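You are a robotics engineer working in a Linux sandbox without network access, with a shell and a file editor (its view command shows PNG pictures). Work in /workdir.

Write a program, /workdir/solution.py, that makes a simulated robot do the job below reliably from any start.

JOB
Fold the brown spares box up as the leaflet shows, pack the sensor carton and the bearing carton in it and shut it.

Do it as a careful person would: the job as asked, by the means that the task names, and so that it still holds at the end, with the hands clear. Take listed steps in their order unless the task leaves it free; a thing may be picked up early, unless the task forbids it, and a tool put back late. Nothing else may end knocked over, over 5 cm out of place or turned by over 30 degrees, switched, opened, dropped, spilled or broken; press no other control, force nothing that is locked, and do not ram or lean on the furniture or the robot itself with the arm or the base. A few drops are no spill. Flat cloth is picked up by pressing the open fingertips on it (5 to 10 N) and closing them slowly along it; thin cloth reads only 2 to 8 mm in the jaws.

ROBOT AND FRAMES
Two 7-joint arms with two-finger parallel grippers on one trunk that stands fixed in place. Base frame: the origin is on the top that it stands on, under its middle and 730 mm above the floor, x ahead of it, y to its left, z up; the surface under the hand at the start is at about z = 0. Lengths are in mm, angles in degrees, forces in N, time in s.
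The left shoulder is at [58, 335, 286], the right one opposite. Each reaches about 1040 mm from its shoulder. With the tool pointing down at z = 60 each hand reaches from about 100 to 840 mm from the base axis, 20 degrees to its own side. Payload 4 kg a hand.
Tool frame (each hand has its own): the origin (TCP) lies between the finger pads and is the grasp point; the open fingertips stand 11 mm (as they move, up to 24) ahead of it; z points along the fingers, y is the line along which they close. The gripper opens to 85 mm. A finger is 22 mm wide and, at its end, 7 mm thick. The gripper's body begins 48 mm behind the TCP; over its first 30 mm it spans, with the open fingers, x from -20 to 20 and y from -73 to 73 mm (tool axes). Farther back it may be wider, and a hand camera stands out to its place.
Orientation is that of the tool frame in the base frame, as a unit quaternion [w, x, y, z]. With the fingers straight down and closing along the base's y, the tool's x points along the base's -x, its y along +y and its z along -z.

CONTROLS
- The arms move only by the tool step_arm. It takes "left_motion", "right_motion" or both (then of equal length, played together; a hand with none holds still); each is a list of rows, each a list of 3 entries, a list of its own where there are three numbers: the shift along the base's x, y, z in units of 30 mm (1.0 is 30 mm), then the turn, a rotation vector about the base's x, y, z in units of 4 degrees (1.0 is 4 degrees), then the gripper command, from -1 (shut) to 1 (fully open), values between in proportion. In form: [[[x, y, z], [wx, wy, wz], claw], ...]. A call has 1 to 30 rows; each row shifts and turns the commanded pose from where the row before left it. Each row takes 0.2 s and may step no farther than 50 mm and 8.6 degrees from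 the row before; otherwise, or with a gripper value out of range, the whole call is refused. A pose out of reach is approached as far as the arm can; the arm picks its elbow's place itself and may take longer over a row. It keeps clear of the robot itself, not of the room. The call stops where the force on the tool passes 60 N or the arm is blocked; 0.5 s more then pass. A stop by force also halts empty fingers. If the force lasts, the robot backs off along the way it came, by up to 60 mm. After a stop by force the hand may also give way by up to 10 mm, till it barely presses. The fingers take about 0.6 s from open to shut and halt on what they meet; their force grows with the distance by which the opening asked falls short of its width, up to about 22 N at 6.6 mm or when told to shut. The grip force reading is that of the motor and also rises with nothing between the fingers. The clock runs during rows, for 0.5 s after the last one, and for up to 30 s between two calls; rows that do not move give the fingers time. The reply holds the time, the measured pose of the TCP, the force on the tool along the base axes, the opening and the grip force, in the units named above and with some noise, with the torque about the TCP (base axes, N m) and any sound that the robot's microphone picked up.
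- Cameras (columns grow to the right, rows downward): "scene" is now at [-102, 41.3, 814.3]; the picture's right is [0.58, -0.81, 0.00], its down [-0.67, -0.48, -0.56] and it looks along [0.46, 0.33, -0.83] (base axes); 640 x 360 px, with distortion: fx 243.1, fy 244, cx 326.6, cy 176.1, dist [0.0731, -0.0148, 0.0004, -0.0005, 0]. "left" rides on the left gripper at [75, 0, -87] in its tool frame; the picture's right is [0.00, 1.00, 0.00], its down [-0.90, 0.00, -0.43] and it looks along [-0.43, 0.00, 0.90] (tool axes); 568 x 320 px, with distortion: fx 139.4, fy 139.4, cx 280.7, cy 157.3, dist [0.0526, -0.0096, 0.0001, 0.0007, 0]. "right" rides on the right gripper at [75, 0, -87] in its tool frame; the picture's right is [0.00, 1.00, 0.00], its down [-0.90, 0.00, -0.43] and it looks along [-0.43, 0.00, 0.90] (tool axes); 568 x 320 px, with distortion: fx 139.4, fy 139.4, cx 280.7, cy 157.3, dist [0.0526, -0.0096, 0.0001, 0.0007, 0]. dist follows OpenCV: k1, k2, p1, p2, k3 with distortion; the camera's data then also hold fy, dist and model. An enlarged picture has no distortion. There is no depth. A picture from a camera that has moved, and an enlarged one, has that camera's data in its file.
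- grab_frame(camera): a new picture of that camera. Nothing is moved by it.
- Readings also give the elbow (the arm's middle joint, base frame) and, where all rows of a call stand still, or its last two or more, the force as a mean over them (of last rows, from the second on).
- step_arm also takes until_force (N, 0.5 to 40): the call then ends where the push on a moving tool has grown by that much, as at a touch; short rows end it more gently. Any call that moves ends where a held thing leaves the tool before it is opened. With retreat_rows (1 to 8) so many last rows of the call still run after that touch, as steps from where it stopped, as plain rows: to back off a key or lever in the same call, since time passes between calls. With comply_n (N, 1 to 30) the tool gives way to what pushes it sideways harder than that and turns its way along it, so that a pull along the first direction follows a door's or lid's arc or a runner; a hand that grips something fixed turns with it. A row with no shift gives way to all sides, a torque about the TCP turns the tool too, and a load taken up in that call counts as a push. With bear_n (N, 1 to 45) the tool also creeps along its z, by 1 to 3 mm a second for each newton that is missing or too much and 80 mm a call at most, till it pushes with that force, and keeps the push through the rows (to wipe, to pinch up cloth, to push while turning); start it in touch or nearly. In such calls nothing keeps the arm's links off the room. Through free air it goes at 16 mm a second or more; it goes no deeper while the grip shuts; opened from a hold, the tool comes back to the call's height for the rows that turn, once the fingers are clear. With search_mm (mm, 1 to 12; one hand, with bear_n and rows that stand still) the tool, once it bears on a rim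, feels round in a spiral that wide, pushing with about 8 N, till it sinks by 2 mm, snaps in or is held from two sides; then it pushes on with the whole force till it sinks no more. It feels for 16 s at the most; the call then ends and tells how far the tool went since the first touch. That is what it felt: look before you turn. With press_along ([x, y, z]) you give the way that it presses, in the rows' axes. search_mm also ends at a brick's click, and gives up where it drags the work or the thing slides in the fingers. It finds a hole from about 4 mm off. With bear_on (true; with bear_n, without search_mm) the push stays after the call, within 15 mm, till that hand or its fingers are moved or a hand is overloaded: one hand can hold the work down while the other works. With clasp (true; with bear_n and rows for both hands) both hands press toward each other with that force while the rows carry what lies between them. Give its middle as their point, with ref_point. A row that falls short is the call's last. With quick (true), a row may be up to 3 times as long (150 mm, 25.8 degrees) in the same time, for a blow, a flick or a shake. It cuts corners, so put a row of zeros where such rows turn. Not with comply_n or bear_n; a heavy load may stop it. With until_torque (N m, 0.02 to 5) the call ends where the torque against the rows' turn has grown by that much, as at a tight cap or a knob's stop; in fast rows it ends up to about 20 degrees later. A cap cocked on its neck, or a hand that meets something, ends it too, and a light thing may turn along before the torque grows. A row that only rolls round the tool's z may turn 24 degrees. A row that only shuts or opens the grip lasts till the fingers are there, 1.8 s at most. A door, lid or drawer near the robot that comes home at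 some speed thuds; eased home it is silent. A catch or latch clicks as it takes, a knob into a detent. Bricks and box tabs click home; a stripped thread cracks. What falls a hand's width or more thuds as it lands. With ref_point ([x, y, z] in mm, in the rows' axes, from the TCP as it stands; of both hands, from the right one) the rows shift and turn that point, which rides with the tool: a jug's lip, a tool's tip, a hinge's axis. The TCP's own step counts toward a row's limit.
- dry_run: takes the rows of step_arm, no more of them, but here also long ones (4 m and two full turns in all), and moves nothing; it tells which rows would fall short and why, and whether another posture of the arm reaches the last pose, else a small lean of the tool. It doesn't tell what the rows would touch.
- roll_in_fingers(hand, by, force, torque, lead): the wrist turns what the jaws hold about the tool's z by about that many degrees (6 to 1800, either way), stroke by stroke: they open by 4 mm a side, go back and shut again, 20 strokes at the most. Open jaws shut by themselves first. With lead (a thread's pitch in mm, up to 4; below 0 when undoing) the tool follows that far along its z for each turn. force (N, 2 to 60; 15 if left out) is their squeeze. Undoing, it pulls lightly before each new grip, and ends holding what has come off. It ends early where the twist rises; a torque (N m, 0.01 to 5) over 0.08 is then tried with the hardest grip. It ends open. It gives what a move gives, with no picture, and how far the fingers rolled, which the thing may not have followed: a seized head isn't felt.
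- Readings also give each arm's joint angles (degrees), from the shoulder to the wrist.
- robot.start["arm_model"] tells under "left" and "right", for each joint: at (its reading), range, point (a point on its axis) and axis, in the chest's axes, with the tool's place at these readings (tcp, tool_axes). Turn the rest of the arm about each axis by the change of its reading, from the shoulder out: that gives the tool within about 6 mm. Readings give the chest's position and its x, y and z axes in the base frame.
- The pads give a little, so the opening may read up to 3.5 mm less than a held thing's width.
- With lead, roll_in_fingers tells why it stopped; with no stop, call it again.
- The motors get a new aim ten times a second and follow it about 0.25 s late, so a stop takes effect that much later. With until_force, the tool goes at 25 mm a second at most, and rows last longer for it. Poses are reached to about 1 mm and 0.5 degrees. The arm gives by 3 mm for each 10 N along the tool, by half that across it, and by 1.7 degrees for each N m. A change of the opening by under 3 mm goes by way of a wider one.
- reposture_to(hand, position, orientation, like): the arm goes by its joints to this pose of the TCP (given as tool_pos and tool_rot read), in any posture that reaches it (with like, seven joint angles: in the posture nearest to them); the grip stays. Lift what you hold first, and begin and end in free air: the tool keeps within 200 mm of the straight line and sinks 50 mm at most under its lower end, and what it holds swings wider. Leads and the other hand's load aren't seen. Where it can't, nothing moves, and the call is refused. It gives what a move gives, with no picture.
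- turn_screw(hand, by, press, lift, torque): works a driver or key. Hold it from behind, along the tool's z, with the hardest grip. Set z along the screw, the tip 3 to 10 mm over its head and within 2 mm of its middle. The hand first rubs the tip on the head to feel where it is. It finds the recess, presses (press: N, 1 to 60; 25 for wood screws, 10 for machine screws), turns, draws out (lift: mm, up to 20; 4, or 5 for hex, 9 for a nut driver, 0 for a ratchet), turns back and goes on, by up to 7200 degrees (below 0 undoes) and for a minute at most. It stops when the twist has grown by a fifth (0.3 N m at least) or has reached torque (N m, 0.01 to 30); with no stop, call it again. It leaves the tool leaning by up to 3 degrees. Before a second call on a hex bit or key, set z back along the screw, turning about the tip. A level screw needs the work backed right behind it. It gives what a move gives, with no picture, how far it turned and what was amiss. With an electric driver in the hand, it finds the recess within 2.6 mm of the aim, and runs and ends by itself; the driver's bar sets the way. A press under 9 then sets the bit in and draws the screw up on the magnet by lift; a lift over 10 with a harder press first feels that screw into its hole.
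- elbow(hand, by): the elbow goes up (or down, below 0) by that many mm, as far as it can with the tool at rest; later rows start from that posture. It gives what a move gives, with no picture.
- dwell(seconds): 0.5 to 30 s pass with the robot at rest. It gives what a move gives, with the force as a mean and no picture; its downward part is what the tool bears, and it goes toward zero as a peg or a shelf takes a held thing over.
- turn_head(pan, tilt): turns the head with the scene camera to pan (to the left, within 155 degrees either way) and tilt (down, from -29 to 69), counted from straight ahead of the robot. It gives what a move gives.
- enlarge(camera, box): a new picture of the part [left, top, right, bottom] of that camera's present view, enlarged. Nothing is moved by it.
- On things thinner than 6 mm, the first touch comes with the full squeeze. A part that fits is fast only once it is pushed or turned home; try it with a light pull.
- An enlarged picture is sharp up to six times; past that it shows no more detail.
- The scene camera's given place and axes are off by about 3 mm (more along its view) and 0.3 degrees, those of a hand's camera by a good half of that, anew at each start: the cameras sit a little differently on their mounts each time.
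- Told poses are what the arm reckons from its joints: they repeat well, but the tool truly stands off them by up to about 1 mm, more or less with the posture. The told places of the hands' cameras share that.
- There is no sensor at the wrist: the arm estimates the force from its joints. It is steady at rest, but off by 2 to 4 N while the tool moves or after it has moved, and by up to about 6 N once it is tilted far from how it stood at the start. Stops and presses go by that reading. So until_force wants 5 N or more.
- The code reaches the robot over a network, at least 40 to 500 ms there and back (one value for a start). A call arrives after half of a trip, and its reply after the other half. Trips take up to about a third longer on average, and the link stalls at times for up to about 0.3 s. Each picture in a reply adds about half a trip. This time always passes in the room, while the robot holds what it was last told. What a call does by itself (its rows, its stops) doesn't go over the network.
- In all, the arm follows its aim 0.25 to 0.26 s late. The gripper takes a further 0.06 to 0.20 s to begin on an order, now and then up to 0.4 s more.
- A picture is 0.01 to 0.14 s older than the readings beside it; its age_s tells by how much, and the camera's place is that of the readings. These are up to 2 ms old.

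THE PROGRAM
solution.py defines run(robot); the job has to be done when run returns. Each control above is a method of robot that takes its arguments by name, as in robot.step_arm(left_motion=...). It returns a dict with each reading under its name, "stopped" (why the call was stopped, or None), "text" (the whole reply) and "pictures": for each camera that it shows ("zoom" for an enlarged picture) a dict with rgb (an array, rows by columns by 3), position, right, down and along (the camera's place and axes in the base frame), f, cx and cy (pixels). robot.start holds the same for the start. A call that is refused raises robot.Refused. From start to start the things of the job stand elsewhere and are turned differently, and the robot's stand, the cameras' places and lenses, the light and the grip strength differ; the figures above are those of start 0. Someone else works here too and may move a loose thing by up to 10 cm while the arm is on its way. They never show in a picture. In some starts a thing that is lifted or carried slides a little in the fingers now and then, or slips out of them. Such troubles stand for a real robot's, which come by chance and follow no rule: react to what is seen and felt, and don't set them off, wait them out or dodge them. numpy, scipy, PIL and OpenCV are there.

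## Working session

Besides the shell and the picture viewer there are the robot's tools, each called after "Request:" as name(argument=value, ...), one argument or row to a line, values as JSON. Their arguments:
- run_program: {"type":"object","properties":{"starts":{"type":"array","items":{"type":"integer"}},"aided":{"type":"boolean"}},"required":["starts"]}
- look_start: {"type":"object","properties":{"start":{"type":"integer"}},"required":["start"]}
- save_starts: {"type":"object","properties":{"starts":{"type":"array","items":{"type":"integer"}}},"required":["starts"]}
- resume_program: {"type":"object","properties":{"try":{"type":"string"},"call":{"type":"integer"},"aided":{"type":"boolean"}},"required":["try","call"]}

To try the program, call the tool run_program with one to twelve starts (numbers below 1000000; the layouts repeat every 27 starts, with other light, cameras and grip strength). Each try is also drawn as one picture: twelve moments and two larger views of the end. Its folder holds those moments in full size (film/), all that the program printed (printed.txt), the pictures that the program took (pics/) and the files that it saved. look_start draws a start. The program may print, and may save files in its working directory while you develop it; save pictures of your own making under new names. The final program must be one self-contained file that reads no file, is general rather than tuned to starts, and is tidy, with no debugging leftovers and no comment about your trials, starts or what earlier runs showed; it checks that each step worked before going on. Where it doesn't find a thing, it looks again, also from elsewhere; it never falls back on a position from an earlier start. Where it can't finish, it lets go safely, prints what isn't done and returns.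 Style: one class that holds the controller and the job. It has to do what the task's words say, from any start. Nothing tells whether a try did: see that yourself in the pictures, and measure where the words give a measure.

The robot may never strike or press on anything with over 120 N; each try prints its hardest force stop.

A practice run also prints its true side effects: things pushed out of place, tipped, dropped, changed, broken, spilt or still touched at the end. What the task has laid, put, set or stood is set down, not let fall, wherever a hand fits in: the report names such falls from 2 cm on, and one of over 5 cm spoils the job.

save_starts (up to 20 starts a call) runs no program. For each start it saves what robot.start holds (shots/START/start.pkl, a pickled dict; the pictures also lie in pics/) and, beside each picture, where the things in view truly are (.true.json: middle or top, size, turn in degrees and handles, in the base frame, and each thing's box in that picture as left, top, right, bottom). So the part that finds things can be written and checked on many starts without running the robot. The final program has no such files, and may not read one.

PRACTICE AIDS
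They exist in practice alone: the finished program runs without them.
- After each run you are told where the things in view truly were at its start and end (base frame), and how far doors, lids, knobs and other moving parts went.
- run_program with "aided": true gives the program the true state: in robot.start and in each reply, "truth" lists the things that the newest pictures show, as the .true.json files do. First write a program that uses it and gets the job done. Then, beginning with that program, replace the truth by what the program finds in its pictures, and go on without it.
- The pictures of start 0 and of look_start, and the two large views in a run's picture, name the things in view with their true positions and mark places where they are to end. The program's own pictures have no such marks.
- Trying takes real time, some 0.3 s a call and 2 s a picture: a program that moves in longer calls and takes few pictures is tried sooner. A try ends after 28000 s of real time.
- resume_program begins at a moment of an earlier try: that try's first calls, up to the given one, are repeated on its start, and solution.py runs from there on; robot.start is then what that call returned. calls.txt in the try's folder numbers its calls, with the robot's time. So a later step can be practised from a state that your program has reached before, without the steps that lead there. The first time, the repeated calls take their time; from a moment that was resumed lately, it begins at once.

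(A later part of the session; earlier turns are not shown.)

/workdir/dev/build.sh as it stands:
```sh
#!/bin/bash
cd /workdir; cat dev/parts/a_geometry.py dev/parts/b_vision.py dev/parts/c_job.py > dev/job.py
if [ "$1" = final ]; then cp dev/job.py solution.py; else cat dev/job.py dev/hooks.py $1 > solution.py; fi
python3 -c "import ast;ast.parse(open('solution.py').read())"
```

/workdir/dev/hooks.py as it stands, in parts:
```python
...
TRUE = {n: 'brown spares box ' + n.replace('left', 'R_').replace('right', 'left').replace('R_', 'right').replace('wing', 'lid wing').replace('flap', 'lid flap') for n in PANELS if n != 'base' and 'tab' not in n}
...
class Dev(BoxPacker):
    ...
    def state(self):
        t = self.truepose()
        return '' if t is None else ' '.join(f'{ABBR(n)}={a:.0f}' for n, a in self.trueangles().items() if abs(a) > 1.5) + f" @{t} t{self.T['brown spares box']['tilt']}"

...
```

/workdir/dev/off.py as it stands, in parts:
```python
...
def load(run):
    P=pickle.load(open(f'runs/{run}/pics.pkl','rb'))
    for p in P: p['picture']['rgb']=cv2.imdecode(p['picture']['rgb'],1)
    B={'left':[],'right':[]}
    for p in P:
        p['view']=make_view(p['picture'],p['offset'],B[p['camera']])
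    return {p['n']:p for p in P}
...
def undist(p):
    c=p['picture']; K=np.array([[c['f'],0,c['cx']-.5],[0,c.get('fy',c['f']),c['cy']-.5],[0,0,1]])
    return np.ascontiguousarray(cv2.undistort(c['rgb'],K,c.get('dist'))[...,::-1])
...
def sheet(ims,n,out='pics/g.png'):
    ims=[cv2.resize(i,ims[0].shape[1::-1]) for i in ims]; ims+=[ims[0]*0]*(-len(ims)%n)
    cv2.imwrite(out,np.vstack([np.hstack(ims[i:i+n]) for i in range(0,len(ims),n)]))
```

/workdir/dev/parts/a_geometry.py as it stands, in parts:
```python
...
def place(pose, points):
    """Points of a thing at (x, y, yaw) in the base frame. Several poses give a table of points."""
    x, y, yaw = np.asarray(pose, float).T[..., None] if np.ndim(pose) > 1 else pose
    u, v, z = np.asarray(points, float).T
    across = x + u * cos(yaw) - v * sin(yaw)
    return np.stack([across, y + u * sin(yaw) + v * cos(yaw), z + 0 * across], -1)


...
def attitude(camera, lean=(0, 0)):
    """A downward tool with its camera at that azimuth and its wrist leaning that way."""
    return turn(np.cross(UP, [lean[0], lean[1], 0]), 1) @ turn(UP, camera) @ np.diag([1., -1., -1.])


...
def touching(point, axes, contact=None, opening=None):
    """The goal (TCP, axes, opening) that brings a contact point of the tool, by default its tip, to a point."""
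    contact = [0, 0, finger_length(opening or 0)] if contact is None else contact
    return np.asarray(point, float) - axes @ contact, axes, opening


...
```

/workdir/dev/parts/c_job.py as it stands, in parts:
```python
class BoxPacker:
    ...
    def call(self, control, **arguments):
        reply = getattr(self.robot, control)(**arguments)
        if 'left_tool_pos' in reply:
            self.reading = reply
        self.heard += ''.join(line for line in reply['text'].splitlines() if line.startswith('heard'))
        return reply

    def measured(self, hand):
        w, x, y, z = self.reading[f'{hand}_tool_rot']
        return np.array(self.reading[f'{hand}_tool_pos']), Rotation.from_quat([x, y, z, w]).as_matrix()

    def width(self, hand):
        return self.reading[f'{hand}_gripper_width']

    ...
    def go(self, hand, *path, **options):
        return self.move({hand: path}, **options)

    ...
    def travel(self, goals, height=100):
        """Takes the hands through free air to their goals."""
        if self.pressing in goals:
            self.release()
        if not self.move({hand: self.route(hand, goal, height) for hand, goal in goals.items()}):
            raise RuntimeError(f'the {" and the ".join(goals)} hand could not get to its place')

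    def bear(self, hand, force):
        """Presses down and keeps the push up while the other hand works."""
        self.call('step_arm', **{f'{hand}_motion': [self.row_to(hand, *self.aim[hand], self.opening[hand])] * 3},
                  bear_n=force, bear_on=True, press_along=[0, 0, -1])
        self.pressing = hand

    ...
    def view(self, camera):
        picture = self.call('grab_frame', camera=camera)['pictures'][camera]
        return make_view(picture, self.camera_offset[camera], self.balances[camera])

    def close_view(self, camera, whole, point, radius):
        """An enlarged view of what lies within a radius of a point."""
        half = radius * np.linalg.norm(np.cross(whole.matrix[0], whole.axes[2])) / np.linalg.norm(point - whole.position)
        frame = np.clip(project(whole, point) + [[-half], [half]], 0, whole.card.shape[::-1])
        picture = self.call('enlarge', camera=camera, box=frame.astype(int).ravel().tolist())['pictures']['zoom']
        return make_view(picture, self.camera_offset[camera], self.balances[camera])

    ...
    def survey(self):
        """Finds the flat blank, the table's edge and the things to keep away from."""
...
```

View /workdir/pics/g.png

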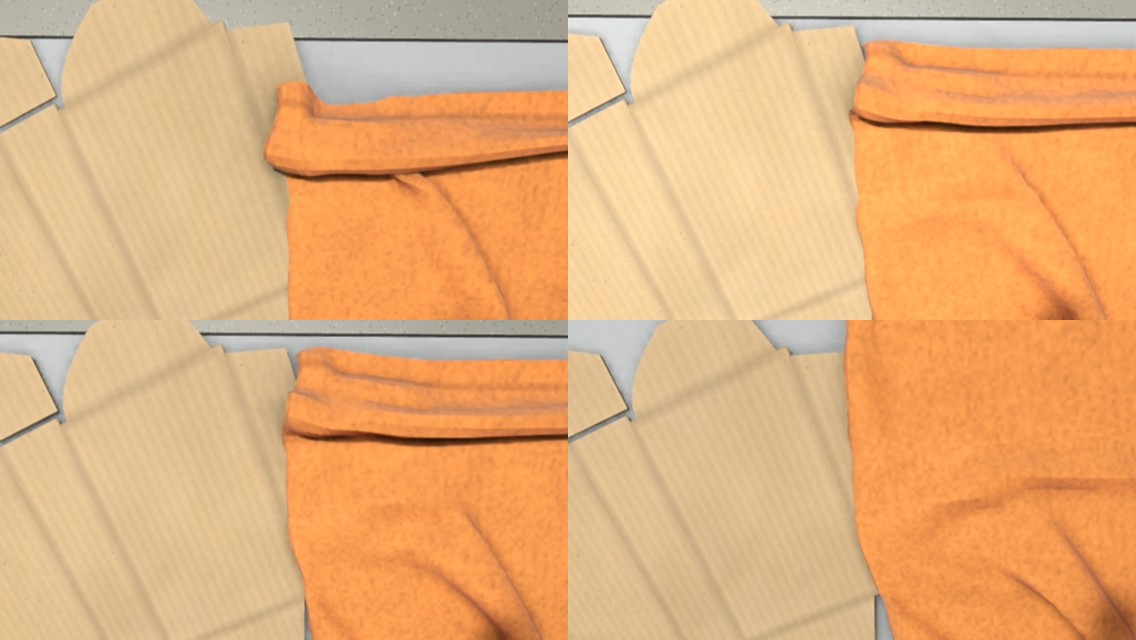

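```bash
cd /workdir; cat > dev/x_shirt.py <<'E'


def RESUME(s):
    def shot(tag):
        v = s.view('right'); s.close_view('right', v, place(s.box, [30, 250, 0]), 110)
        print(tag, 'F', s.reading['right_force'], 'w', s.width('right'), s.state(), s.T['orange t-shirt']['centre'], s.T[TRUE['flap']]['centre'])
    s.survey()
    p = place(s.box, [10, 170, 14]); q = np.array([425., 45, 35])
    s.travel({'left': touching(p, attitude(0, (0, 30)), opening=0), 'right': touching(q, attitude(0, (0, -10)), opening=50)})
    s.bear('left', 30); shot('before')
    s.call('step_arm', right_motion=[[[0, 0, 0], [0, 0, 0], 2 * 50 / 85 - 1]] * 8, bear_n=8)
    s.call('step_arm', right_motion=[[[0, 0, 0], [0, 0, 0], 2 * o / 85 - 1] for o in (*np.linspace(50, 0, 14), 0, 0)], bear_n=8)
    s.aim['right'] = s.measured('right'); s.opening['right'] = 0
    for d in ((0, 0, 25), (0, -20, 15), (0, -20, 0), (0, -20, 0), (0, -20, 0)):
        s.go('right', (s.aim['right'][0] + d, None, None), step=5); shot(d)
E
dev/build.sh dev/x_shirt.py
```

```text
(no output)
```

Request:
run_program(
  starts=[15],
  aided=true,
)

```text
start 15: the program ran to its end; ended at 40 s after 25 calls; force stops 1, the hardest at 60 N; side effects: spares back is still touched; club tee is still touched; picture: runs/044_start15/film.png
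truly, at the start (base frame, mm): brown spares box middle [353.0, 336.0, 2.0], turned -157.0 degrees; sensor carton middle [363.0, 630.0, 10.0], turned 30.0 degrees; brown spares box inside top [354.0, 335.0, 3.0], turned -157.0 degrees; bearing carton middle [222.0, 619.0, 10.0], turned -157.0 degrees; orange t-shirt middle [315.0, -52.0, 13.0], its own corners (two of the hem, then the upper outer ends) [[484.0, 114.0, 16.0], [492.0, -227.0, 8.0], [273.0, -180.0, 1.0], [175.0, 136.0, 5.0]], the middle of its top edge [212.0, -144.0, 2.0], 55% lying open; yellow plug middle [204.0, 845.0, 6.0], turned -90.0 degrees; blue plug middle [249.0, 835.0, 6.0], turned -90.0 degrees; grey plug middle [159.0, 832.0, 6.0], turned 90.0 degrees; brown spares box lid flap middle [452.0, 100.0, 4.0], turned to -0.0 degrees (shut 90.0, open 0.0); brown spares box right lid wing middle [330.0, 133.0, 3.0], turned to 0.0 degrees (shut 90.0, open 0.0); green plug middle [114.0, 841.0, 6.0], turned -90.0 degrees; brown spares box lid middle [421.0, 175.0, 3.0], turned to 0.3 degrees (shut 90.0, open 0.0); brown spares box right back ear middle [286.0, 211.0, 2.0], turned to -0.0 degrees (shut 90.0, open 0.0); brown spares box back wall middle [388.0, 253.0, 2.0], turned to 0.5 degrees (shut 90.0, open 0.0); brown spares box left lid wing middle [514.0, 210.0, 3.0], turned to -0.0 degrees (shut 90.0, open 0.0); brown spares box left back ear middle [489.0, 296.0, 2.0], turned to -0.0 degrees (shut 90.0, open 0.0)
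truly, at the end (base frame, mm): brown spares box middle [384.0, 276.0, 2.0], turned -167.0 degrees; sensor carton middle [363.0, 630.0, 10.0], turned 30.0 degrees; brown spares box inside top [384.0, 274.0, 3.0], turned -167.0 degrees; bearing carton middle [222.0, 619.0, 10.0], turned -157.0 degrees; brown spares box back wall middle [405.0, 188.0, 2.0], turned to 0.0 degrees (shut 90.0, open 0.0); brown spares box lid flap middle [443.0, 28.0, 14.0], turned to -1.1 degrees (shut 90.0, open 0.0); brown spares box lid middle [424.0, 106.0, 7.0], turned to 5.0 degrees (shut 90.0, open 0.0); brown spares box left back ear middle [511.0, 214.0, 2.0], turned to 0.3 degrees (shut 90.0, open 0.0); orange t-shirt middle [320.0, -55.0, 15.0], its own corners (two of the hem, then the upper outer ends) [[513.0, 53.0, 16.0], [515.0, -207.0, 10.0], [273.0, -180.0, 1.0], [195.0, 141.0, 5.0]], the middle of its top edge [209.0, -146.0, 2.0], 52% lying open; brown spares box right back ear middle [298.0, 163.0, 2.0], turned to 0.3 degrees (shut 90.0, open 0.0); brown spares box left lid wing middle [522.0, 126.0, 7.0], turned to 0.6 degrees (shut 90.0, open 0.0); brown spares box right lid wing middle [328.0, 80.0, 7.0], turned to 0.6 degrees (shut 90.0, open 0.0); brown spares box left side middle [491.0, 302.0, 2.0], turned to 0.3 degrees (shut 90.0, open 0.0); brown spares box right side middle [277.0, 251.0, 2.0], turned to 0.3 degrees (shut 90.0, open 0.0); brown spares box front wall middle [363.0, 364.0, 2.0], turned to -0.0 degrees (shut 90.0, open 0.0); brown spares box wall top middle [357.0, 390.0, 2.0], turned to 0.0 degrees (shut 90.0, open 0.0)
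truly, parts that move: brown spares box lid flap turns from 90 (shut) to 0 (open) degrees: -0 at the start, -1.1 to 4.5 on the way, -1.1 at the end; brown spares box right lid wing turns from 90 (shut) to 0 (open) degrees: 0 at the start, 0 to 2.8 on the way, 0.6 at the end; brown spares box lid turns from 90 (shut) to 0 (open) degrees: 0.3 at the start, 0.2 to 5 on the way, 5 at the end; brown spares box right back ear turns from 90 (shut) to 0 (open) degrees: -0 at the start, -0 to 0.3 on the way, 0.3 at the end; brown spares box back wall turns from 90 (shut) to 0 (open) degrees: 0.5 at the start, -0.1 to 0.5 on the way, 0 at the end; brown spares box left lid wing turns from 90 (shut) to 0 (open) degrees: -0 at the start, -0 to 0.6 on the way, 0.6 at the end; brown spares box left back ear turns from 90 (shut) to 0 (open) degrees: -0 at the start, -0 to 0.4 on the way, 0.3 at the end; brown spares box inner wall turns from 90 (shut) to 0 (open) degrees: 0 at the start, 0 to 0 on the way, 0 at the end
before F [1.5, -1.2, -0.2] w 49.6 FLA=4 LW=3 @[ 353.2  336.4 -157.1] t0 [316.0, -50.0, 13.0] [453.0, 101.0, 5.0]
(0, 0, 25) F [1.9, 0.0, -0.4] w 3.1  @[ 355.2  335.8 -157.6] t0 [320.0, -42.0, 14.0] [453.0, 99.0, 6.0]
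(0, -20, 15) F [0.2, 6.0, -2.3] w 3.1 LID=3 FLA=2 @[ 367.   330.4 -162. ] t0 [320.0, -44.0, 15.0] [446.0, 87.0, 10.0]
(0, -20, 0) F [-0.1, 1.0, 0.2] w 2.7 LID=4 @[ 376.   311.  -164.8] t0 [319.0, -47.0, 15.0] [443.0, 64.0, 11.0]
(0, -20, 0) F [-0.8, 5.5, -0.3] w 2.7 LID=4 @[ 378.4  302.4 -165.6] t0 [319.0, -48.0, 15.0] [442.0, 55.0, 12.0]
(0, -20, 0) F [-0.3, 0.9, 0.5] w 2.7 LID=5 @[ 383.8  276.  -166.6] t0 [320.0, -55.0, 15.0] [443.0, 28.0, 14.0]
END 39.2 LID=5 @[ 383.8  276.  -166.6] t0
```

```bash
cd /workdir && python3 - <<'E'
exec(open('dev/off.py').read())
import glob
P=load(sorted(glob.glob('runs/*_start15'))[-1][5:])
sheet([cv2.resize(undist(p),(500,300)) for p in P.values() if p['control']=='enlarge' and p['camera']=='right'],2)
E
```

```text
(no output)
```

View /workdir/pics/g.png

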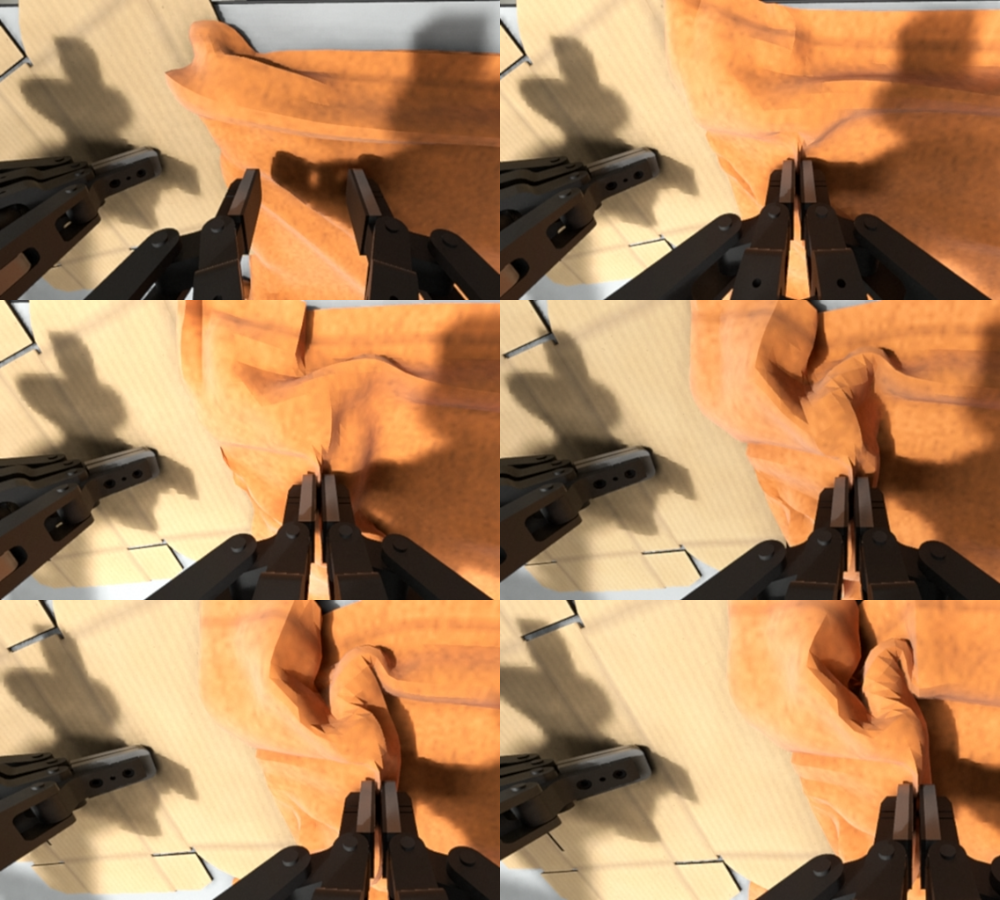

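```bash
cd /workdir && cut -c1-200 runs/044_start15/log.txt | grep ">>"; cut -c1-60 runs/044_start15/calls.txt | sed -n 4,14p; cat > dev/x_shirt.py <<'E'


def RESUME(s):
    def shot(tag, pic=True):
        if pic: v = s.view('right'); s.close_view('right', v, place(s.box, [30, 250, 0]), 110)
        print(tag, 'F', s.reading['right_force'], s.reading['left_force'], 'w', s.width('right'), s.state(), s.T['orange t-shirt']['centre'], s.T[TRUE['flap']]['centre'])
    s.box = np.array([355, 336, -157.5]); s.opening = {'left': 0, 'right': 0}
    s.bear('left', 35); shot('before')
    for i, d in enumerate(((0, 0, 20), (0, -15, 10), (0, -15, 0), (0, -15, 0), (0, -15, 0), (0, -15, 0), (0, -15, 0), (0, -15, 0))):
        s.go('right', (s.aim['right'][0] + d, None, None), step=5); shot(d, i in (1, 4, 7))
E
dev/build.sh dev/x_shirt.py
```

```text
   9   15s    >> ['stopped in row 3 (left hand): the force on the tool passed its limit at 60 N (the readings are from after the stop); the commanded pose is now the measured one']
4 8.7 s enlarge
5 11.7 s step_arm
6 13.0 s step_arm
7 13.2 s grab_frame
8 13.5 s enlarge
9 14.7 s step_arm
10 29.3 s step_arm
11 30.9 s step_arm
12 31.1 s grab_frame
13 31.4 s enlarge
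14 33.2 s step_arm
```

Request:
resume_program(
  try="044_start15",
  call=10,
  aided=true,
)

```text
start 15: the program ran to its end; ended at 44 s after 17 calls; force stops 1, the hardest at 60 N; side effects: spares lid is still touched; spares back is still touched; club tee is still touched; picture: runs/045_start15/film.png
truly, at the start (base frame, mm): brown spares box middle [353.0, 336.0, 2.0], turned -157.0 degrees; sensor carton middle [363.0, 630.0, 10.0], turned 30.0 degrees; brown spares box inside top [354.0, 335.0, 3.0], turned -157.0 degrees; bearing carton middle [222.0, 619.0, 10.0], turned -157.0 degrees; orange t-shirt middle [315.0, -52.0, 13.0], its own corners (two of the hem, then the upper outer ends) [[484.0, 114.0, 16.0], [492.0, -227.0, 8.0], [273.0, -180.0, 1.0], [175.0, 136.0, 5.0]], the middle of its top edge [212.0, -144.0, 2.0], 55% lying open; yellow plug middle [204.0, 845.0, 6.0], turned -90.0 degrees; blue plug middle [249.0, 835.0, 6.0], turned -90.0 degrees; grey plug middle [159.0, 832.0, 6.0], turned 90.0 degrees; brown spares box lid flap middle [452.0, 100.0, 4.0], turned to -0.0 degrees (shut 90.0, open 0.0); brown spares box right lid wing middle [330.0, 133.0, 3.0], turned to 0.0 degrees (shut 90.0, open 0.0); green plug middle [114.0, 841.0, 6.0], turned -90.0 degrees; brown spares box lid middle [421.0, 175.0, 3.0], turned to 0.3 degrees (shut 90.0, open 0.0); brown spares box right back ear middle [286.0, 211.0, 2.0], turned to -0.0 degrees (shut 90.0, open 0.0); brown spares box back wall middle [388.0, 253.0, 2.0], turned to 0.5 degrees (shut 90.0, open 0.0); brown spares box left lid wing middle [514.0, 210.0, 3.0], turned to -0.0 degrees (shut 90.0, open 0.0); brown spares box left back ear middle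 [489.0, 296.0, 2.0], turned to -0.0 degrees (shut 90.0, open 0.0)
truly, at the end (base frame, mm): brown spares box middle [379.0, 288.0, 2.0], turned -164.0 degrees; sensor carton middle [363.0, 630.0, 10.0], turned 30.0 degrees; brown spares box inside top [379.0, 286.0, 3.0], turned -164.0 degrees; bearing carton middle [222.0, 619.0, 10.0], turned -157.0 degrees; brown spares box back wall middle [403.0, 201.0, 1.0], turned to -0.2 degrees (shut 90.0, open 0.0); brown spares box lid middle [426.0, 119.0, 5.0], turned to 3.1 degrees (shut 90.0, open 0.0); brown spares box lid flap middle [448.0, 42.0, 8.0], turned to -2.6 degrees (shut 90.0, open 0.0); orange t-shirt middle [320.0, -55.0, 14.0], its own corners (two of the hem, then the upper outer ends) [[514.0, 57.0, 26.0], [514.0, -214.0, 11.0], [273.0, -181.0, 1.0], [187.0, 141.0, 5.0]], the middle of its top edge [211.0, -145.0, 2.0], 53% lying open; brown spares box left back ear middle [509.0, 231.0, 2.0], turned to 1.3 degrees (shut 90.0, open 0.0); brown spares box right back ear middle [297.0, 172.0, 2.0], turned to 1.3 degrees (shut 90.0, open 0.0); brown spares box left lid wing middle [522.0, 143.0, 5.0], turned to 1.1 degrees (shut 90.0, open 0.0); brown spares box right lid wing middle [331.0, 90.0, 5.0], turned to 1.1 degrees (shut 90.0, open 0.0); brown spares box left side middle [485.0, 317.0, 2.0], turned to 0.2 degrees (shut 90.0, open 0.0); brown spares box right side middle [273.0, 258.0, 2.0], turned to 0.0 degrees (shut 90.0, open 0.0); brown spares box front wall middle [354.0, 375.0, 2.0], turned to -0.1 degrees (shut 90.0, open 0.0); brown spares box wall top middle [347.0, 401.0, 2.0], turned to -0.0 degrees (shut 90.0, open 0.0)
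truly, parts that move: brown spares box lid flap turns from 90 (shut) to 0 (open) degrees: -0 at the start, -3.7 to 5.9 on the way, -2.6 at the end; brown spares box right lid wing turns from 90 (shut) to 0 (open) degrees: 0 at the start, 0 to 2.8 on the way, 1.1 at the end; brown spares box lid turns from 90 (shut) to 0 (open) degrees: 0.3 at the start, 0.2 to 3.3 on the way, 3.1 at the end; brown spares box right back ear turns from 90 (shut) to 0 (open) degrees: -0 at the start, -0 to 1.3 on the way, 1.3 at the end; brown spares box back wall turns from 90 (shut) to 0 (open) degrees: 0.5 at the start, -0.2 to 0.5 on the way, -0.2 at the end; brown spares box left lid wing turns from 90 (shut) to 0 (open) degrees: -0 at the start, -0 to 1.1 on the way, 1.1 at the end; brown spares box left back ear turns from 90 (shut) to 0 (open) degrees: -0 at the start, -0 to 1.3 on the way, 1.3 at the end; brown spares box inner wall turns from 90 (shut) to 0 (open) degrees: 0 at the start, 0 to 0 on the way, 0 at the end
before F [0.1, -0.2, 7.5] [-4.2, 3.0, 33.5] w 3.1 FLA=3 LW=2 @[ 355.8  335.6 -157.8] t0 [320.0, -42.0, 13.0] [453.0, 99.0, 4.0]
(0, 0, 20) F [1.4, 0.6, -0.7] [-4.5, 3.0, 36.2] w 3.1 FLA=4 LW=2 @[ 355.8  335.6 -157.8] t0 [320.0, -42.0, 13.0] [453.0, 99.0, 4.0]
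(0, -15, 10) F [0.2, 5.2, -1.8] [-4.1, 2.8, 36.3] w 3.1 FLA=6 LW=2 @[ 355.8  335.4 -157.8] t0 [320.0, -43.0, 14.0] [453.0, 99.0, 5.0]
(0, -15, 0) F [0.3, 9.7, -1.8] [-3.4, 1.2, 35.6] w 3.1 FLA=3 LW=2 @[ 356.   334.6 -157.9] t0 [319.0, -44.0, 13.0] [453.0, 98.0, 4.0]
(0, -15, 0) F [-0.7, 17.3, -3.0] [-0.8, -2.8, 37.2] w 3.7 LID=2 @[ 358.4  332.8 -158.5] t0 [319.0, -44.0, 13.0] [452.0, 95.0, 5.0]
(0, -15, 0) F [-0.6, 23.4, -3.7] [1.1, -12.5, 36.3] w 2.4 LID=2 FLA=-2 @[ 361.8  328.2 -159.8] t0 [319.0, -45.0, 13.0] [450.0, 88.0, 6.0]
(0, -15, 0) F [-1.6, 29.2, -5.4] [1.9, -18.4, 35.5] w 2.7 LID=3 FLA=-2 @[ 368.2  321.4 -162.3] t0 [318.0, -47.0, 13.0] [446.0, 78.0, 7.0]
(0, -15, 0) F [-1.1, 28.1, -5.7] [1.4, -18.3, 32.5] w 2.7 LID=3 FLA=-4 @[ 373.   308.  -163.3] t0 [318.0, -49.0, 14.0] [445.0, 63.0, 8.0]
(0, -15, 0) F [-1.5, 17.7, -2.8] [1.3, -12.2, 33.0] w 2.4 LID=3 FLA=-2 @[ 378.8  288.  -164.4] t0 [320.0, -55.0, 14.0] [448.0, 42.0, 8.0]
END 43.4 LID=3 FLA=-2 @[ 378.8  288.  -164.4] t0
```

```bash
cd /workdir && python3 - <<'E'
exec(open('dev/off.py').read())
import glob
P=load(sorted(glob.glob('runs/*_start15'))[-1][5:])
sheet([cv2.resize(undist(p),(500,300)) for p in P.values() if p['control']=='enlarge' and p['camera']=='right'],2)
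E
```

```text
(no output)
```

View /workdir/pics/g.png

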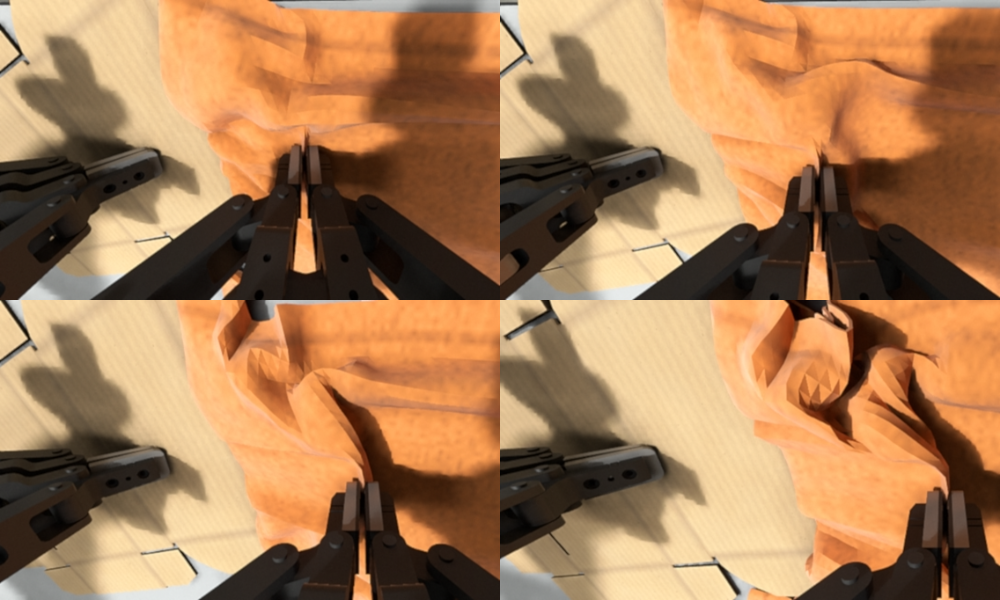

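```bash
cd /workdir && ls && wc -l dev/parts/*.py dev/hooks.py && cat dev/build.sh && cat dev/hooks.py
```

```text
dev
pics
runs
shots
solution.py
start0
  187 dev/parts/a_geometry.py
  228 dev/parts/b_vision.py
  729 dev/parts/c_job.py
  104 dev/hooks.py
 1248 total
#!/bin/bash
cd /workdir; cat dev/parts/a_geometry.py dev/parts/b_vision.py dev/parts/c_job.py > dev/job.py
if [ "$1" = final ]; then cp dev/job.py solution.py; else cat dev/job.py dev/hooks.py $1 > solution.py; fi
python3 -c "import ast;ast.parse(open('solution.py').read())"


# ---------------------------------------------------------------- development only
import pickle, traceback
np.set_printoptions(precision=1, suppress=True, linewidth=200)
RESCUE = False
TRUE = {n: 'brown spares box ' + n.replace('left', 'R_').replace('right', 'left').replace('R_', 'right').replace('wing', 'lid wing').replace('flap', 'lid flap') for n in PANELS if n != 'base' and 'tab' not in n}
ABBR = lambda n: ''.join(w[0] for w in n.split()).upper() if ' ' in n else n[:3].upper()


class Dev(BoxPacker):
    def __init__(self, robot):
        self.T = {}; self.file = open('log.txt', 'w', buffering=1); self.pics = []; self.n = 0; self.records = []; self.depth = 0
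        super().__init__(robot); self.note(robot.start)

    def note(self, reply):
        for t in reply.get('truth') or []:
            old = self.T.get(t['name']); self.T[t['name']] = t
            if old and t['name'] in ('brown spares box', *CARTONS) and np.linalg.norm(np.subtract(t['centre'], old['centre'])) > 12 and not self.carrying:
                self.log('   moved', t['name'], old['centre'], t['centre'], [f.name for f in traceback.extract_stack() if f.name in vars(BoxPacker)][1:3])

    def log(self, *a):
        print(f"{self.n:4d} {self.reading['time_s']:4.0f}s", *a, file=self.file)

    def call(self, control, **kw):
        r = super().call(control, **kw); self.n += 1; self.note(r)
        extra = [l[:170] for l in r['text'].split('\n') if not l.startswith(('left_', 'right_', 'chest', 'head pan', 'time_s', 'left joints', 'right joints', 'stops so'))]
        if extra and control == 'step_arm': self.log('   >>', extra)
        if control in ('grab_frame', 'enlarge'):
            self.pics.append(dict(n=self.n, control=control, camera=kw['camera'], picture={k: (cv2.imencode('.png', v)[1] if k == 'rgb' else v) for k, v in list(r['pictures'].values())[0].items()},
                                  box=None if self.box is None else np.array(self.box), angles=dict(self.angles), true=self.truepose(), trueangles=self.trueangles(), offset=self.camera_offset[kw['camera']].copy(),
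                                  cartons={c: self.T.get(c) for c in CARTONS}, stack=[f.name for f in traceback.extract_stack() if f.name in vars(BoxPacker)]))
        return r

    def truepose(self):
        b = self.T.get('brown spares box')
        if not b: return None
        P, Q = [(0, 0)], [b['centre'][:2]]
        for n, p in (('left side', (86.3, 0)), ('right side', (-86.3, 0)), ('front wall', (0, -66.5)), ('back wall', (0, 66.5))):
            if TRUE[n] in self.T: P.append(p); Q.append(self.T[TRUE[n]]['pivot'][:2])
        P, Q = np.pad(np.array(P, float), ((0, 0), (0, 1))), np.array(Q); x0 = np.array([*b['centre'][:2], b['yaw']])
        ok = np.linalg.norm(place(x0, P)[:, :2] - Q, axis=1) < 2.2
        return least_squares(lambda x: np.r_[(place(x, P[ok])[:, :2] - Q[ok]).ravel(), x[2] - b['yaw']], x0).x

    def trueangles(self): return {n: self.T[t]['now'] for n, t in TRUE.items() if t in self.T}

    def err(self, pose):
        t = self.truepose()
        return np.array([*unplace(t, np.array([*pose[:2], 0]))[:2], wrap(pose[2] - t[2])]) if t is not None else np.zeros(3)

    def state(self):
        t = self.truepose()
        return '' if t is None else ' '.join(f'{ABBR(n)}={a:.0f}' for n, a in self.trueangles().items() if abs(a) > 1.5) + f" @{t} t{self.T['brown spares box']['tilt']}"

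    def fit(self, views, guesses=({},)):
        before = dict(self.angles); r = super().fit(views, guesses); self.pics[-1]['guesses'] = guesses
        chosen = {ABBR(n): a for n, a in self.angles.items() if a != before[n]}
        self.log('   fit', self.pics[-1]['camera'], 'FAILED' if not r else f'err {self.err(r.pose)} share {r.share:.2f}', chosen or '', '|', self.state())
        if RESCUE and self.T:
            true = self.trueangles(); keys = set().union(*guesses)
            best = min(({**before, **g} for g in guesses), key=lambda a: sum(abs(a[k] - true.get(k, a[k])) for k in keys))
            if not r and np.linalg.norm(self.err(self.box)) > 15: return r
            if not r or best != self.angles or np.linalg.norm(self.err(r.pose)) > 4.5:
                self.log('   RESCUE', {ABBR(k): best[k] for k in keys}); t = self.truepose(); t[2] = self.box[2] + wrap(t[2] - self.box[2])
                self.box, self.angles = t, best
                return SimpleNamespace(pose=t, angles={**best, **true})
        return r

    def survey(self):
        super().survey(); self.log('   table edge', self.table_edge, 'cartons err', [(self.cartons[c][:2] - self.T[c]['centre'][:2]) if c in self.cartons and c in self.T else c in self.cartons for c in CARTONS],
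            'shirt', [q[:2] for q in self.T.get('orange t-shirt', {'corners': []})['corners']])

    def locate(self, name):
        try: pose = super().locate(name)
        except RuntimeError:
            if not (RESCUE and self.T): raise
            self.log('   RESCUE carton'); t = self.T[name]; return np.array([*t['centre'][:2], t['yaw']])
        t = self.T.get(name)
        if t: self.log('   carton', name, 'err', pose[:2] - t['centre'][:2], f"{(pose[2] - t['yaw'] + 90) % 180 - 90:.1f}", 'true', t['centre'], t['tilt'], 'in box', unplace(self.truepose(), np.array(t['centre'])))
        return pose


def _wrap(name):
    method = getattr(Dev, name)
    def wrapped(self, *a, **k):
        short = [x if isinstance(x, (str, int)) else '.' for x in a]
        r = method(self, *a, **k)
        self.log(name, *short, '->', r, ' '.join(f"{h[0]}:F{np.array(self.reading[h + '_force'])} w{self.width(h)}" for h in HANDS), '|', self.state())
        return r
    setattr(Dev, name, wrapped)


for _n in 'best_place free_blank drag calibrate hold pinch slide_to bite sweep fold fold_ear square_side roll_front lock_front lift_lid raise_back_wall pick put lower_lid tuck_flap shut'.split(): _wrap(_n)


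def run(robot):
    job = Dev(robot)
    try:
        (globals().get('RESUME') or Dev.run)(job)
    except Exception:
        print(traceback.format_exc()[-900:]); job.log(traceback.format_exc())
    finally:
        job.log('offsets', job.camera_offset); print('END', job.reading['time_s'], job.state())
        pickle.dump(job.pics, open('pics.pkl', 'wb'))
```

```bash
cd /workdir && cat dev/parts/a_geometry.py
```

```text
"""Folds the flat spares box, packs the two cartons in it and shuts the lid.

Box frame: the origin is the middle of the base, U runs across the box and V
from its front towards the lid. The box is worked on with its front pointing
away from the robot, so that +U is the left hand's side. Lengths are in mm,
angles in degrees, forces in N. A hinge angle is 0 where the card lies flat.
"""
import re
from types import SimpleNamespace

import cv2
import numpy as np
from scipy.optimize import least_squares
from scipy.spatial.transform import Rotation

U, V, UP = np.eye(3)
HANDS = ('left', 'right')
OTHER = {'left': 'right', 'right': 'left'}
SIGN = {'left': 1, 'right': -1}

# The robot.
SHOULDER = {'left': np.array([60., 330., 285.]), 'right': np.array([60., -330., 285.])}
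WRIST_TO_TIP = 334
WRIST_NEAREST, WRIST_FARTHEST = 252, 720    # from the arm's own column and shoulder
COLUMN_CLEARANCE = 135                      # of the right wrist from the left column
CLEAR_OF_MAST = 45                          # least x of the right wrist
CAMERA = (75, 0, -87)                       # in the tool frame
OPEN = 85
FINGER_HALF_WIDTH = 11
BENCH = (120, 440, 50, 470)                 # x and y limits of what both hands reach
DRAG_GAIN = (1.12, 1.12, 1.8)               # the fingers' x, y and turn for each unit of the blank's
MAP, MAP_STEP = (80, 640, -100, 800), 4     # limits and grain of the map of the table

# The cartons: length, width, height, rim colour and place along V in the box.
CARTONS = {'sensor carton': (72, 44, 19, 'blue', -23),
           'bearing carton': (50, 40, 20, 'yellow', 28)}

# The blank. Panel: parent, point on the hinge, way to the free edge, corners.
CARD = 3.0
WALL_TOP = 50.5
PANELS = {
    'base': (None, (0, 0), V, [(-86.3, -66.5), (86.3, -66.5), (86.3, 66.5), (-86.3, 66.5)]),
    'front wall': ('base', (0, -66.5), -V, [(-87, -66.5), (87, -66.5), (87, -114.5), (-87, -114.5)]),
    'wall top': ('front wall', (0, -114.5), -V, [(-82.5, -114.5), (82.5, -114.5), (82.5, -121), (-82.5, -121)]),
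    'inner wall': ('wall top', (0, -121), -V, [(-82.5, -121), (82.5, -121), (82, -165.5), (-82, -165.5)]),
    'back wall': ('base', (0, 66.5), V, [(-87, 66.5), (87, 66.5), (87, 113.5), (-87, 113.5)]),
    'lid': ('back wall', (0, 113.5), V, [(-82.5, 113.5), (82.5, 113.5), (82.5, 237.5), (-82.5, 237.5)]),
    'flap': ('lid', (0, 238), V, [(-77.5, 237.5), (77.5, 237.5), (65.5, 276), (-65.5, 276)]),
}
FRONT_ROLLED = {'front wall': 89.5, 'wall top': 86, 'inner wall': 94}
FRONT_SPRUNG = {'front wall': 35, 'wall top': 55, 'inner wall': 61}
FRONT_EAR = np.array([(89.5, -63), (131.5, -63), (131.5, -103), (122, -123), (89.5, -123)])
BACK_EAR = np.array([(89.5, 63), (131.5, 63), (131.5, 98), (122, 117.5), (89.5, 117.5)])
TAB = np.array([(32, -165.5), (65, -165.5), (65, -168.5), (32, -168.5)])
WING = np.array([(82, 119.5), (90, 122), (99, 128), (110, 142), (121, 163), (121, 215), (82, 231)])
for _hand, _k in SIGN.items():
    PANELS[f'{_hand} side'] = ('base', (86.3 * _k, 0), U * _k,
                               np.array([(86.3, -63), (133.5, -63), (133.5, 63), (86.3, 63)]) * (_k, 1))
    PANELS[f'{_hand} front ear'] = (f'{_hand} side', (0, -63), -V, FRONT_EAR * (_k, 1))
    PANELS[f'{_hand} back ear'] = (f'{_hand} side', (0, 63), V, BACK_EAR * (_k, 1))
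    PANELS[f'{_hand} tab'] = ('inner wall', (0, -165.5), -V, TAB * (_k, 1))
    PANELS[f'{_hand} wing'] = ('lid', (82 * _k, 0), U * _k, WING * (_k, 1))


# ------------------------------------------------------------------ geometry

def sin(angle):
    return np.sin(np.radians(angle))


def cos(angle):
    return np.cos(np.radians(angle))


def wrap(angle):
    return (angle + 180) % 360 - 180


def azimuth(vector):
    return np.degrees(np.arctan2(vector[1], vector[0]))


def turn(axis, angle):
    """The rotation about a unit axis."""
    return Rotation.from_rotvec(np.multiply(axis, angle), degrees=True).as_matrix()


def place(pose, points):
    """Points of a thing at (x, y, yaw) in the base frame. Several poses give a table of points."""
    x, y, yaw = np.asarray(pose, float).T[..., None] if np.ndim(pose) > 1 else pose
    u, v, z = np.asarray(points, float).T
    across = x + u * cos(yaw) - v * sin(yaw)
    return np.stack([across, y + u * sin(yaw) + v * cos(yaw), z + 0 * across], -1)


def unplace(pose, points):
    return (points - np.array([pose[0], pose[1], 0])) @ turn(UP, pose[2])


def attitude(camera, lean=(0, 0)):
    """A downward tool with its camera at that azimuth and its wrist leaning that way."""
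    return turn(np.cross(UP, [lean[0], lean[1], 0]), 1) @ turn(UP, camera) @ np.diag([1., -1., -1.])


def camera_and_lean(axes):
    """The inverse of attitude()."""
    back = -axes[:, 2]
    level = np.hypot(back[0], back[1])
    lean = back[:2] / max(level, 1e-9) * np.degrees(np.arctan2(level, back[2]))
    return azimuth(turn(np.cross(UP, [*lean, 0]), -1) @ axes[:, 0]), lean


def finger_length(opening):
    """How far the fingertips stand ahead of the TCP."""
    return np.sqrt(57.5 ** 2 - (opening / 2 - 5.5) ** 2) - 33.3


def touching(point, axes, contact=None, opening=None):
    """The goal (TCP, axes, opening) that brings a contact point of the tool, by default its tip, to a point."""
    contact = [0, 0, finger_length(opening or 0)] if contact is None else contact
    return np.asarray(point, float) - axes @ contact, axes, opening


def reachable_lean(hand, tip, lean=(0, 0)):
    """That lean, changed as far as it takes to keep the wrist within the arm's range."""
    wrist = tip[:2] + WRIST_TO_TIP * np.radians(lean) - SHOULDER[hand][:2]
    radius = np.linalg.norm(wrist)
    missing = np.clip(radius, WRIST_NEAREST + 8, WRIST_FARTHEST - 20) - radius
    return lean + np.degrees(missing / WRIST_TO_TIP) * wrist / radius


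def on_card(hand, point):
    """The goal at which the shut fingers press on flat card hard enough to slide it."""
    axes = attitude(0, reachable_lean(hand, point, [0, 12 * SIGN[hand]]))
    corner = FINGER_HALF_WIDTH * abs(axes[2, 0]) + 6 * abs(axes[2, 1])
    return touching(point + UP * (CARD + corner - 5), axes, opening=0)


def toe(axes, facing):
    """The lowest corner of that broad face of the shut fingers which looks against facing."""
    return [-FINGER_HALF_WIDTH * np.sign(axes[:, 0] @ facing),
            -6 * np.clip(20 * axes[2, 1], -1, 1), finger_length(0)]


def on_lid(u, wall, lid, along, off=CARD / 2):
    """A point on the outside of the lid, that far along it from its hinge."""
    slope = wall + lid
    return np.array([u, 66.5 + 47 * cos(wall) + along * cos(slope) + off * sin(slope),
                     CARD / 2 + 47 * sin(wall) + along * sin(slope) - off * cos(slope)])


def slabs(angles):
    """The corners of every panel in the box frame, as [face, corner, xyz]."""
    frames, result = {None: (np.eye(3), np.zeros(3))}, []
    for name, (parent, hinge, outward, corners) in PANELS.items():
        axes, origin = frames[parent]
        hinge = np.array([*hinge, CARD / 2])
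        bend = turn(np.cross(outward, UP), angles.get(name, 0))
        axes, origin = frames[name] = axes @ bend, origin + axes @ (hinge - bend @ hinge)
        result.append(np.array([[(u, v, z) for u, v in corners] for z in (0, CARD)]) @ axes.T + origin)
    return result


def footprint(angles, margin):
    """Points on the table that ring the box at a margin."""
    plan = np.zeros((800, 800), np.uint8)
    for slab in slabs(angles):
        cv2.fillConvexPoly(plan, cv2.convexHull((slab.reshape(-1, 3)[:, :2] + 400).astype(np.int32)), 1)
    near = cv2.distanceTransform(1 - plan, cv2.DIST_L2, 3) <= margin
    ring = cv2.findContours(near.astype(np.uint8), cv2.RETR_EXTERNAL, cv2.CHAIN_APPROX_NONE)[0][0]
    return np.pad(ring[::14, 0] - 400., ((0, 0), (0, 1)))


def table_grid(x0, x1, y0, y1, step):
    """Points on the table, as [x, y, xyz]."""
    x, y = np.meshgrid(np.arange(x0, x1 + step / 2, step), np.arange(y0, y1 + step / 2, step), indexing='ij')
    return np.stack([x, y, np.zeros_like(x)], -1).astype(float)


def map_cells(points):
    """The column and row of points in the map of the table."""
    return (points[..., 1::-1] - [MAP[2], MAP[0]]) / MAP_STEP


def carton_corners(name, pose):
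    length, width, *_ = CARTONS[name]
    return place(pose, np.array([(1, 1, 0), (1, -1, 0), (-1, -1, 0), (-1, 1, 0)]) * (length / 2, width / 2, 0))
```

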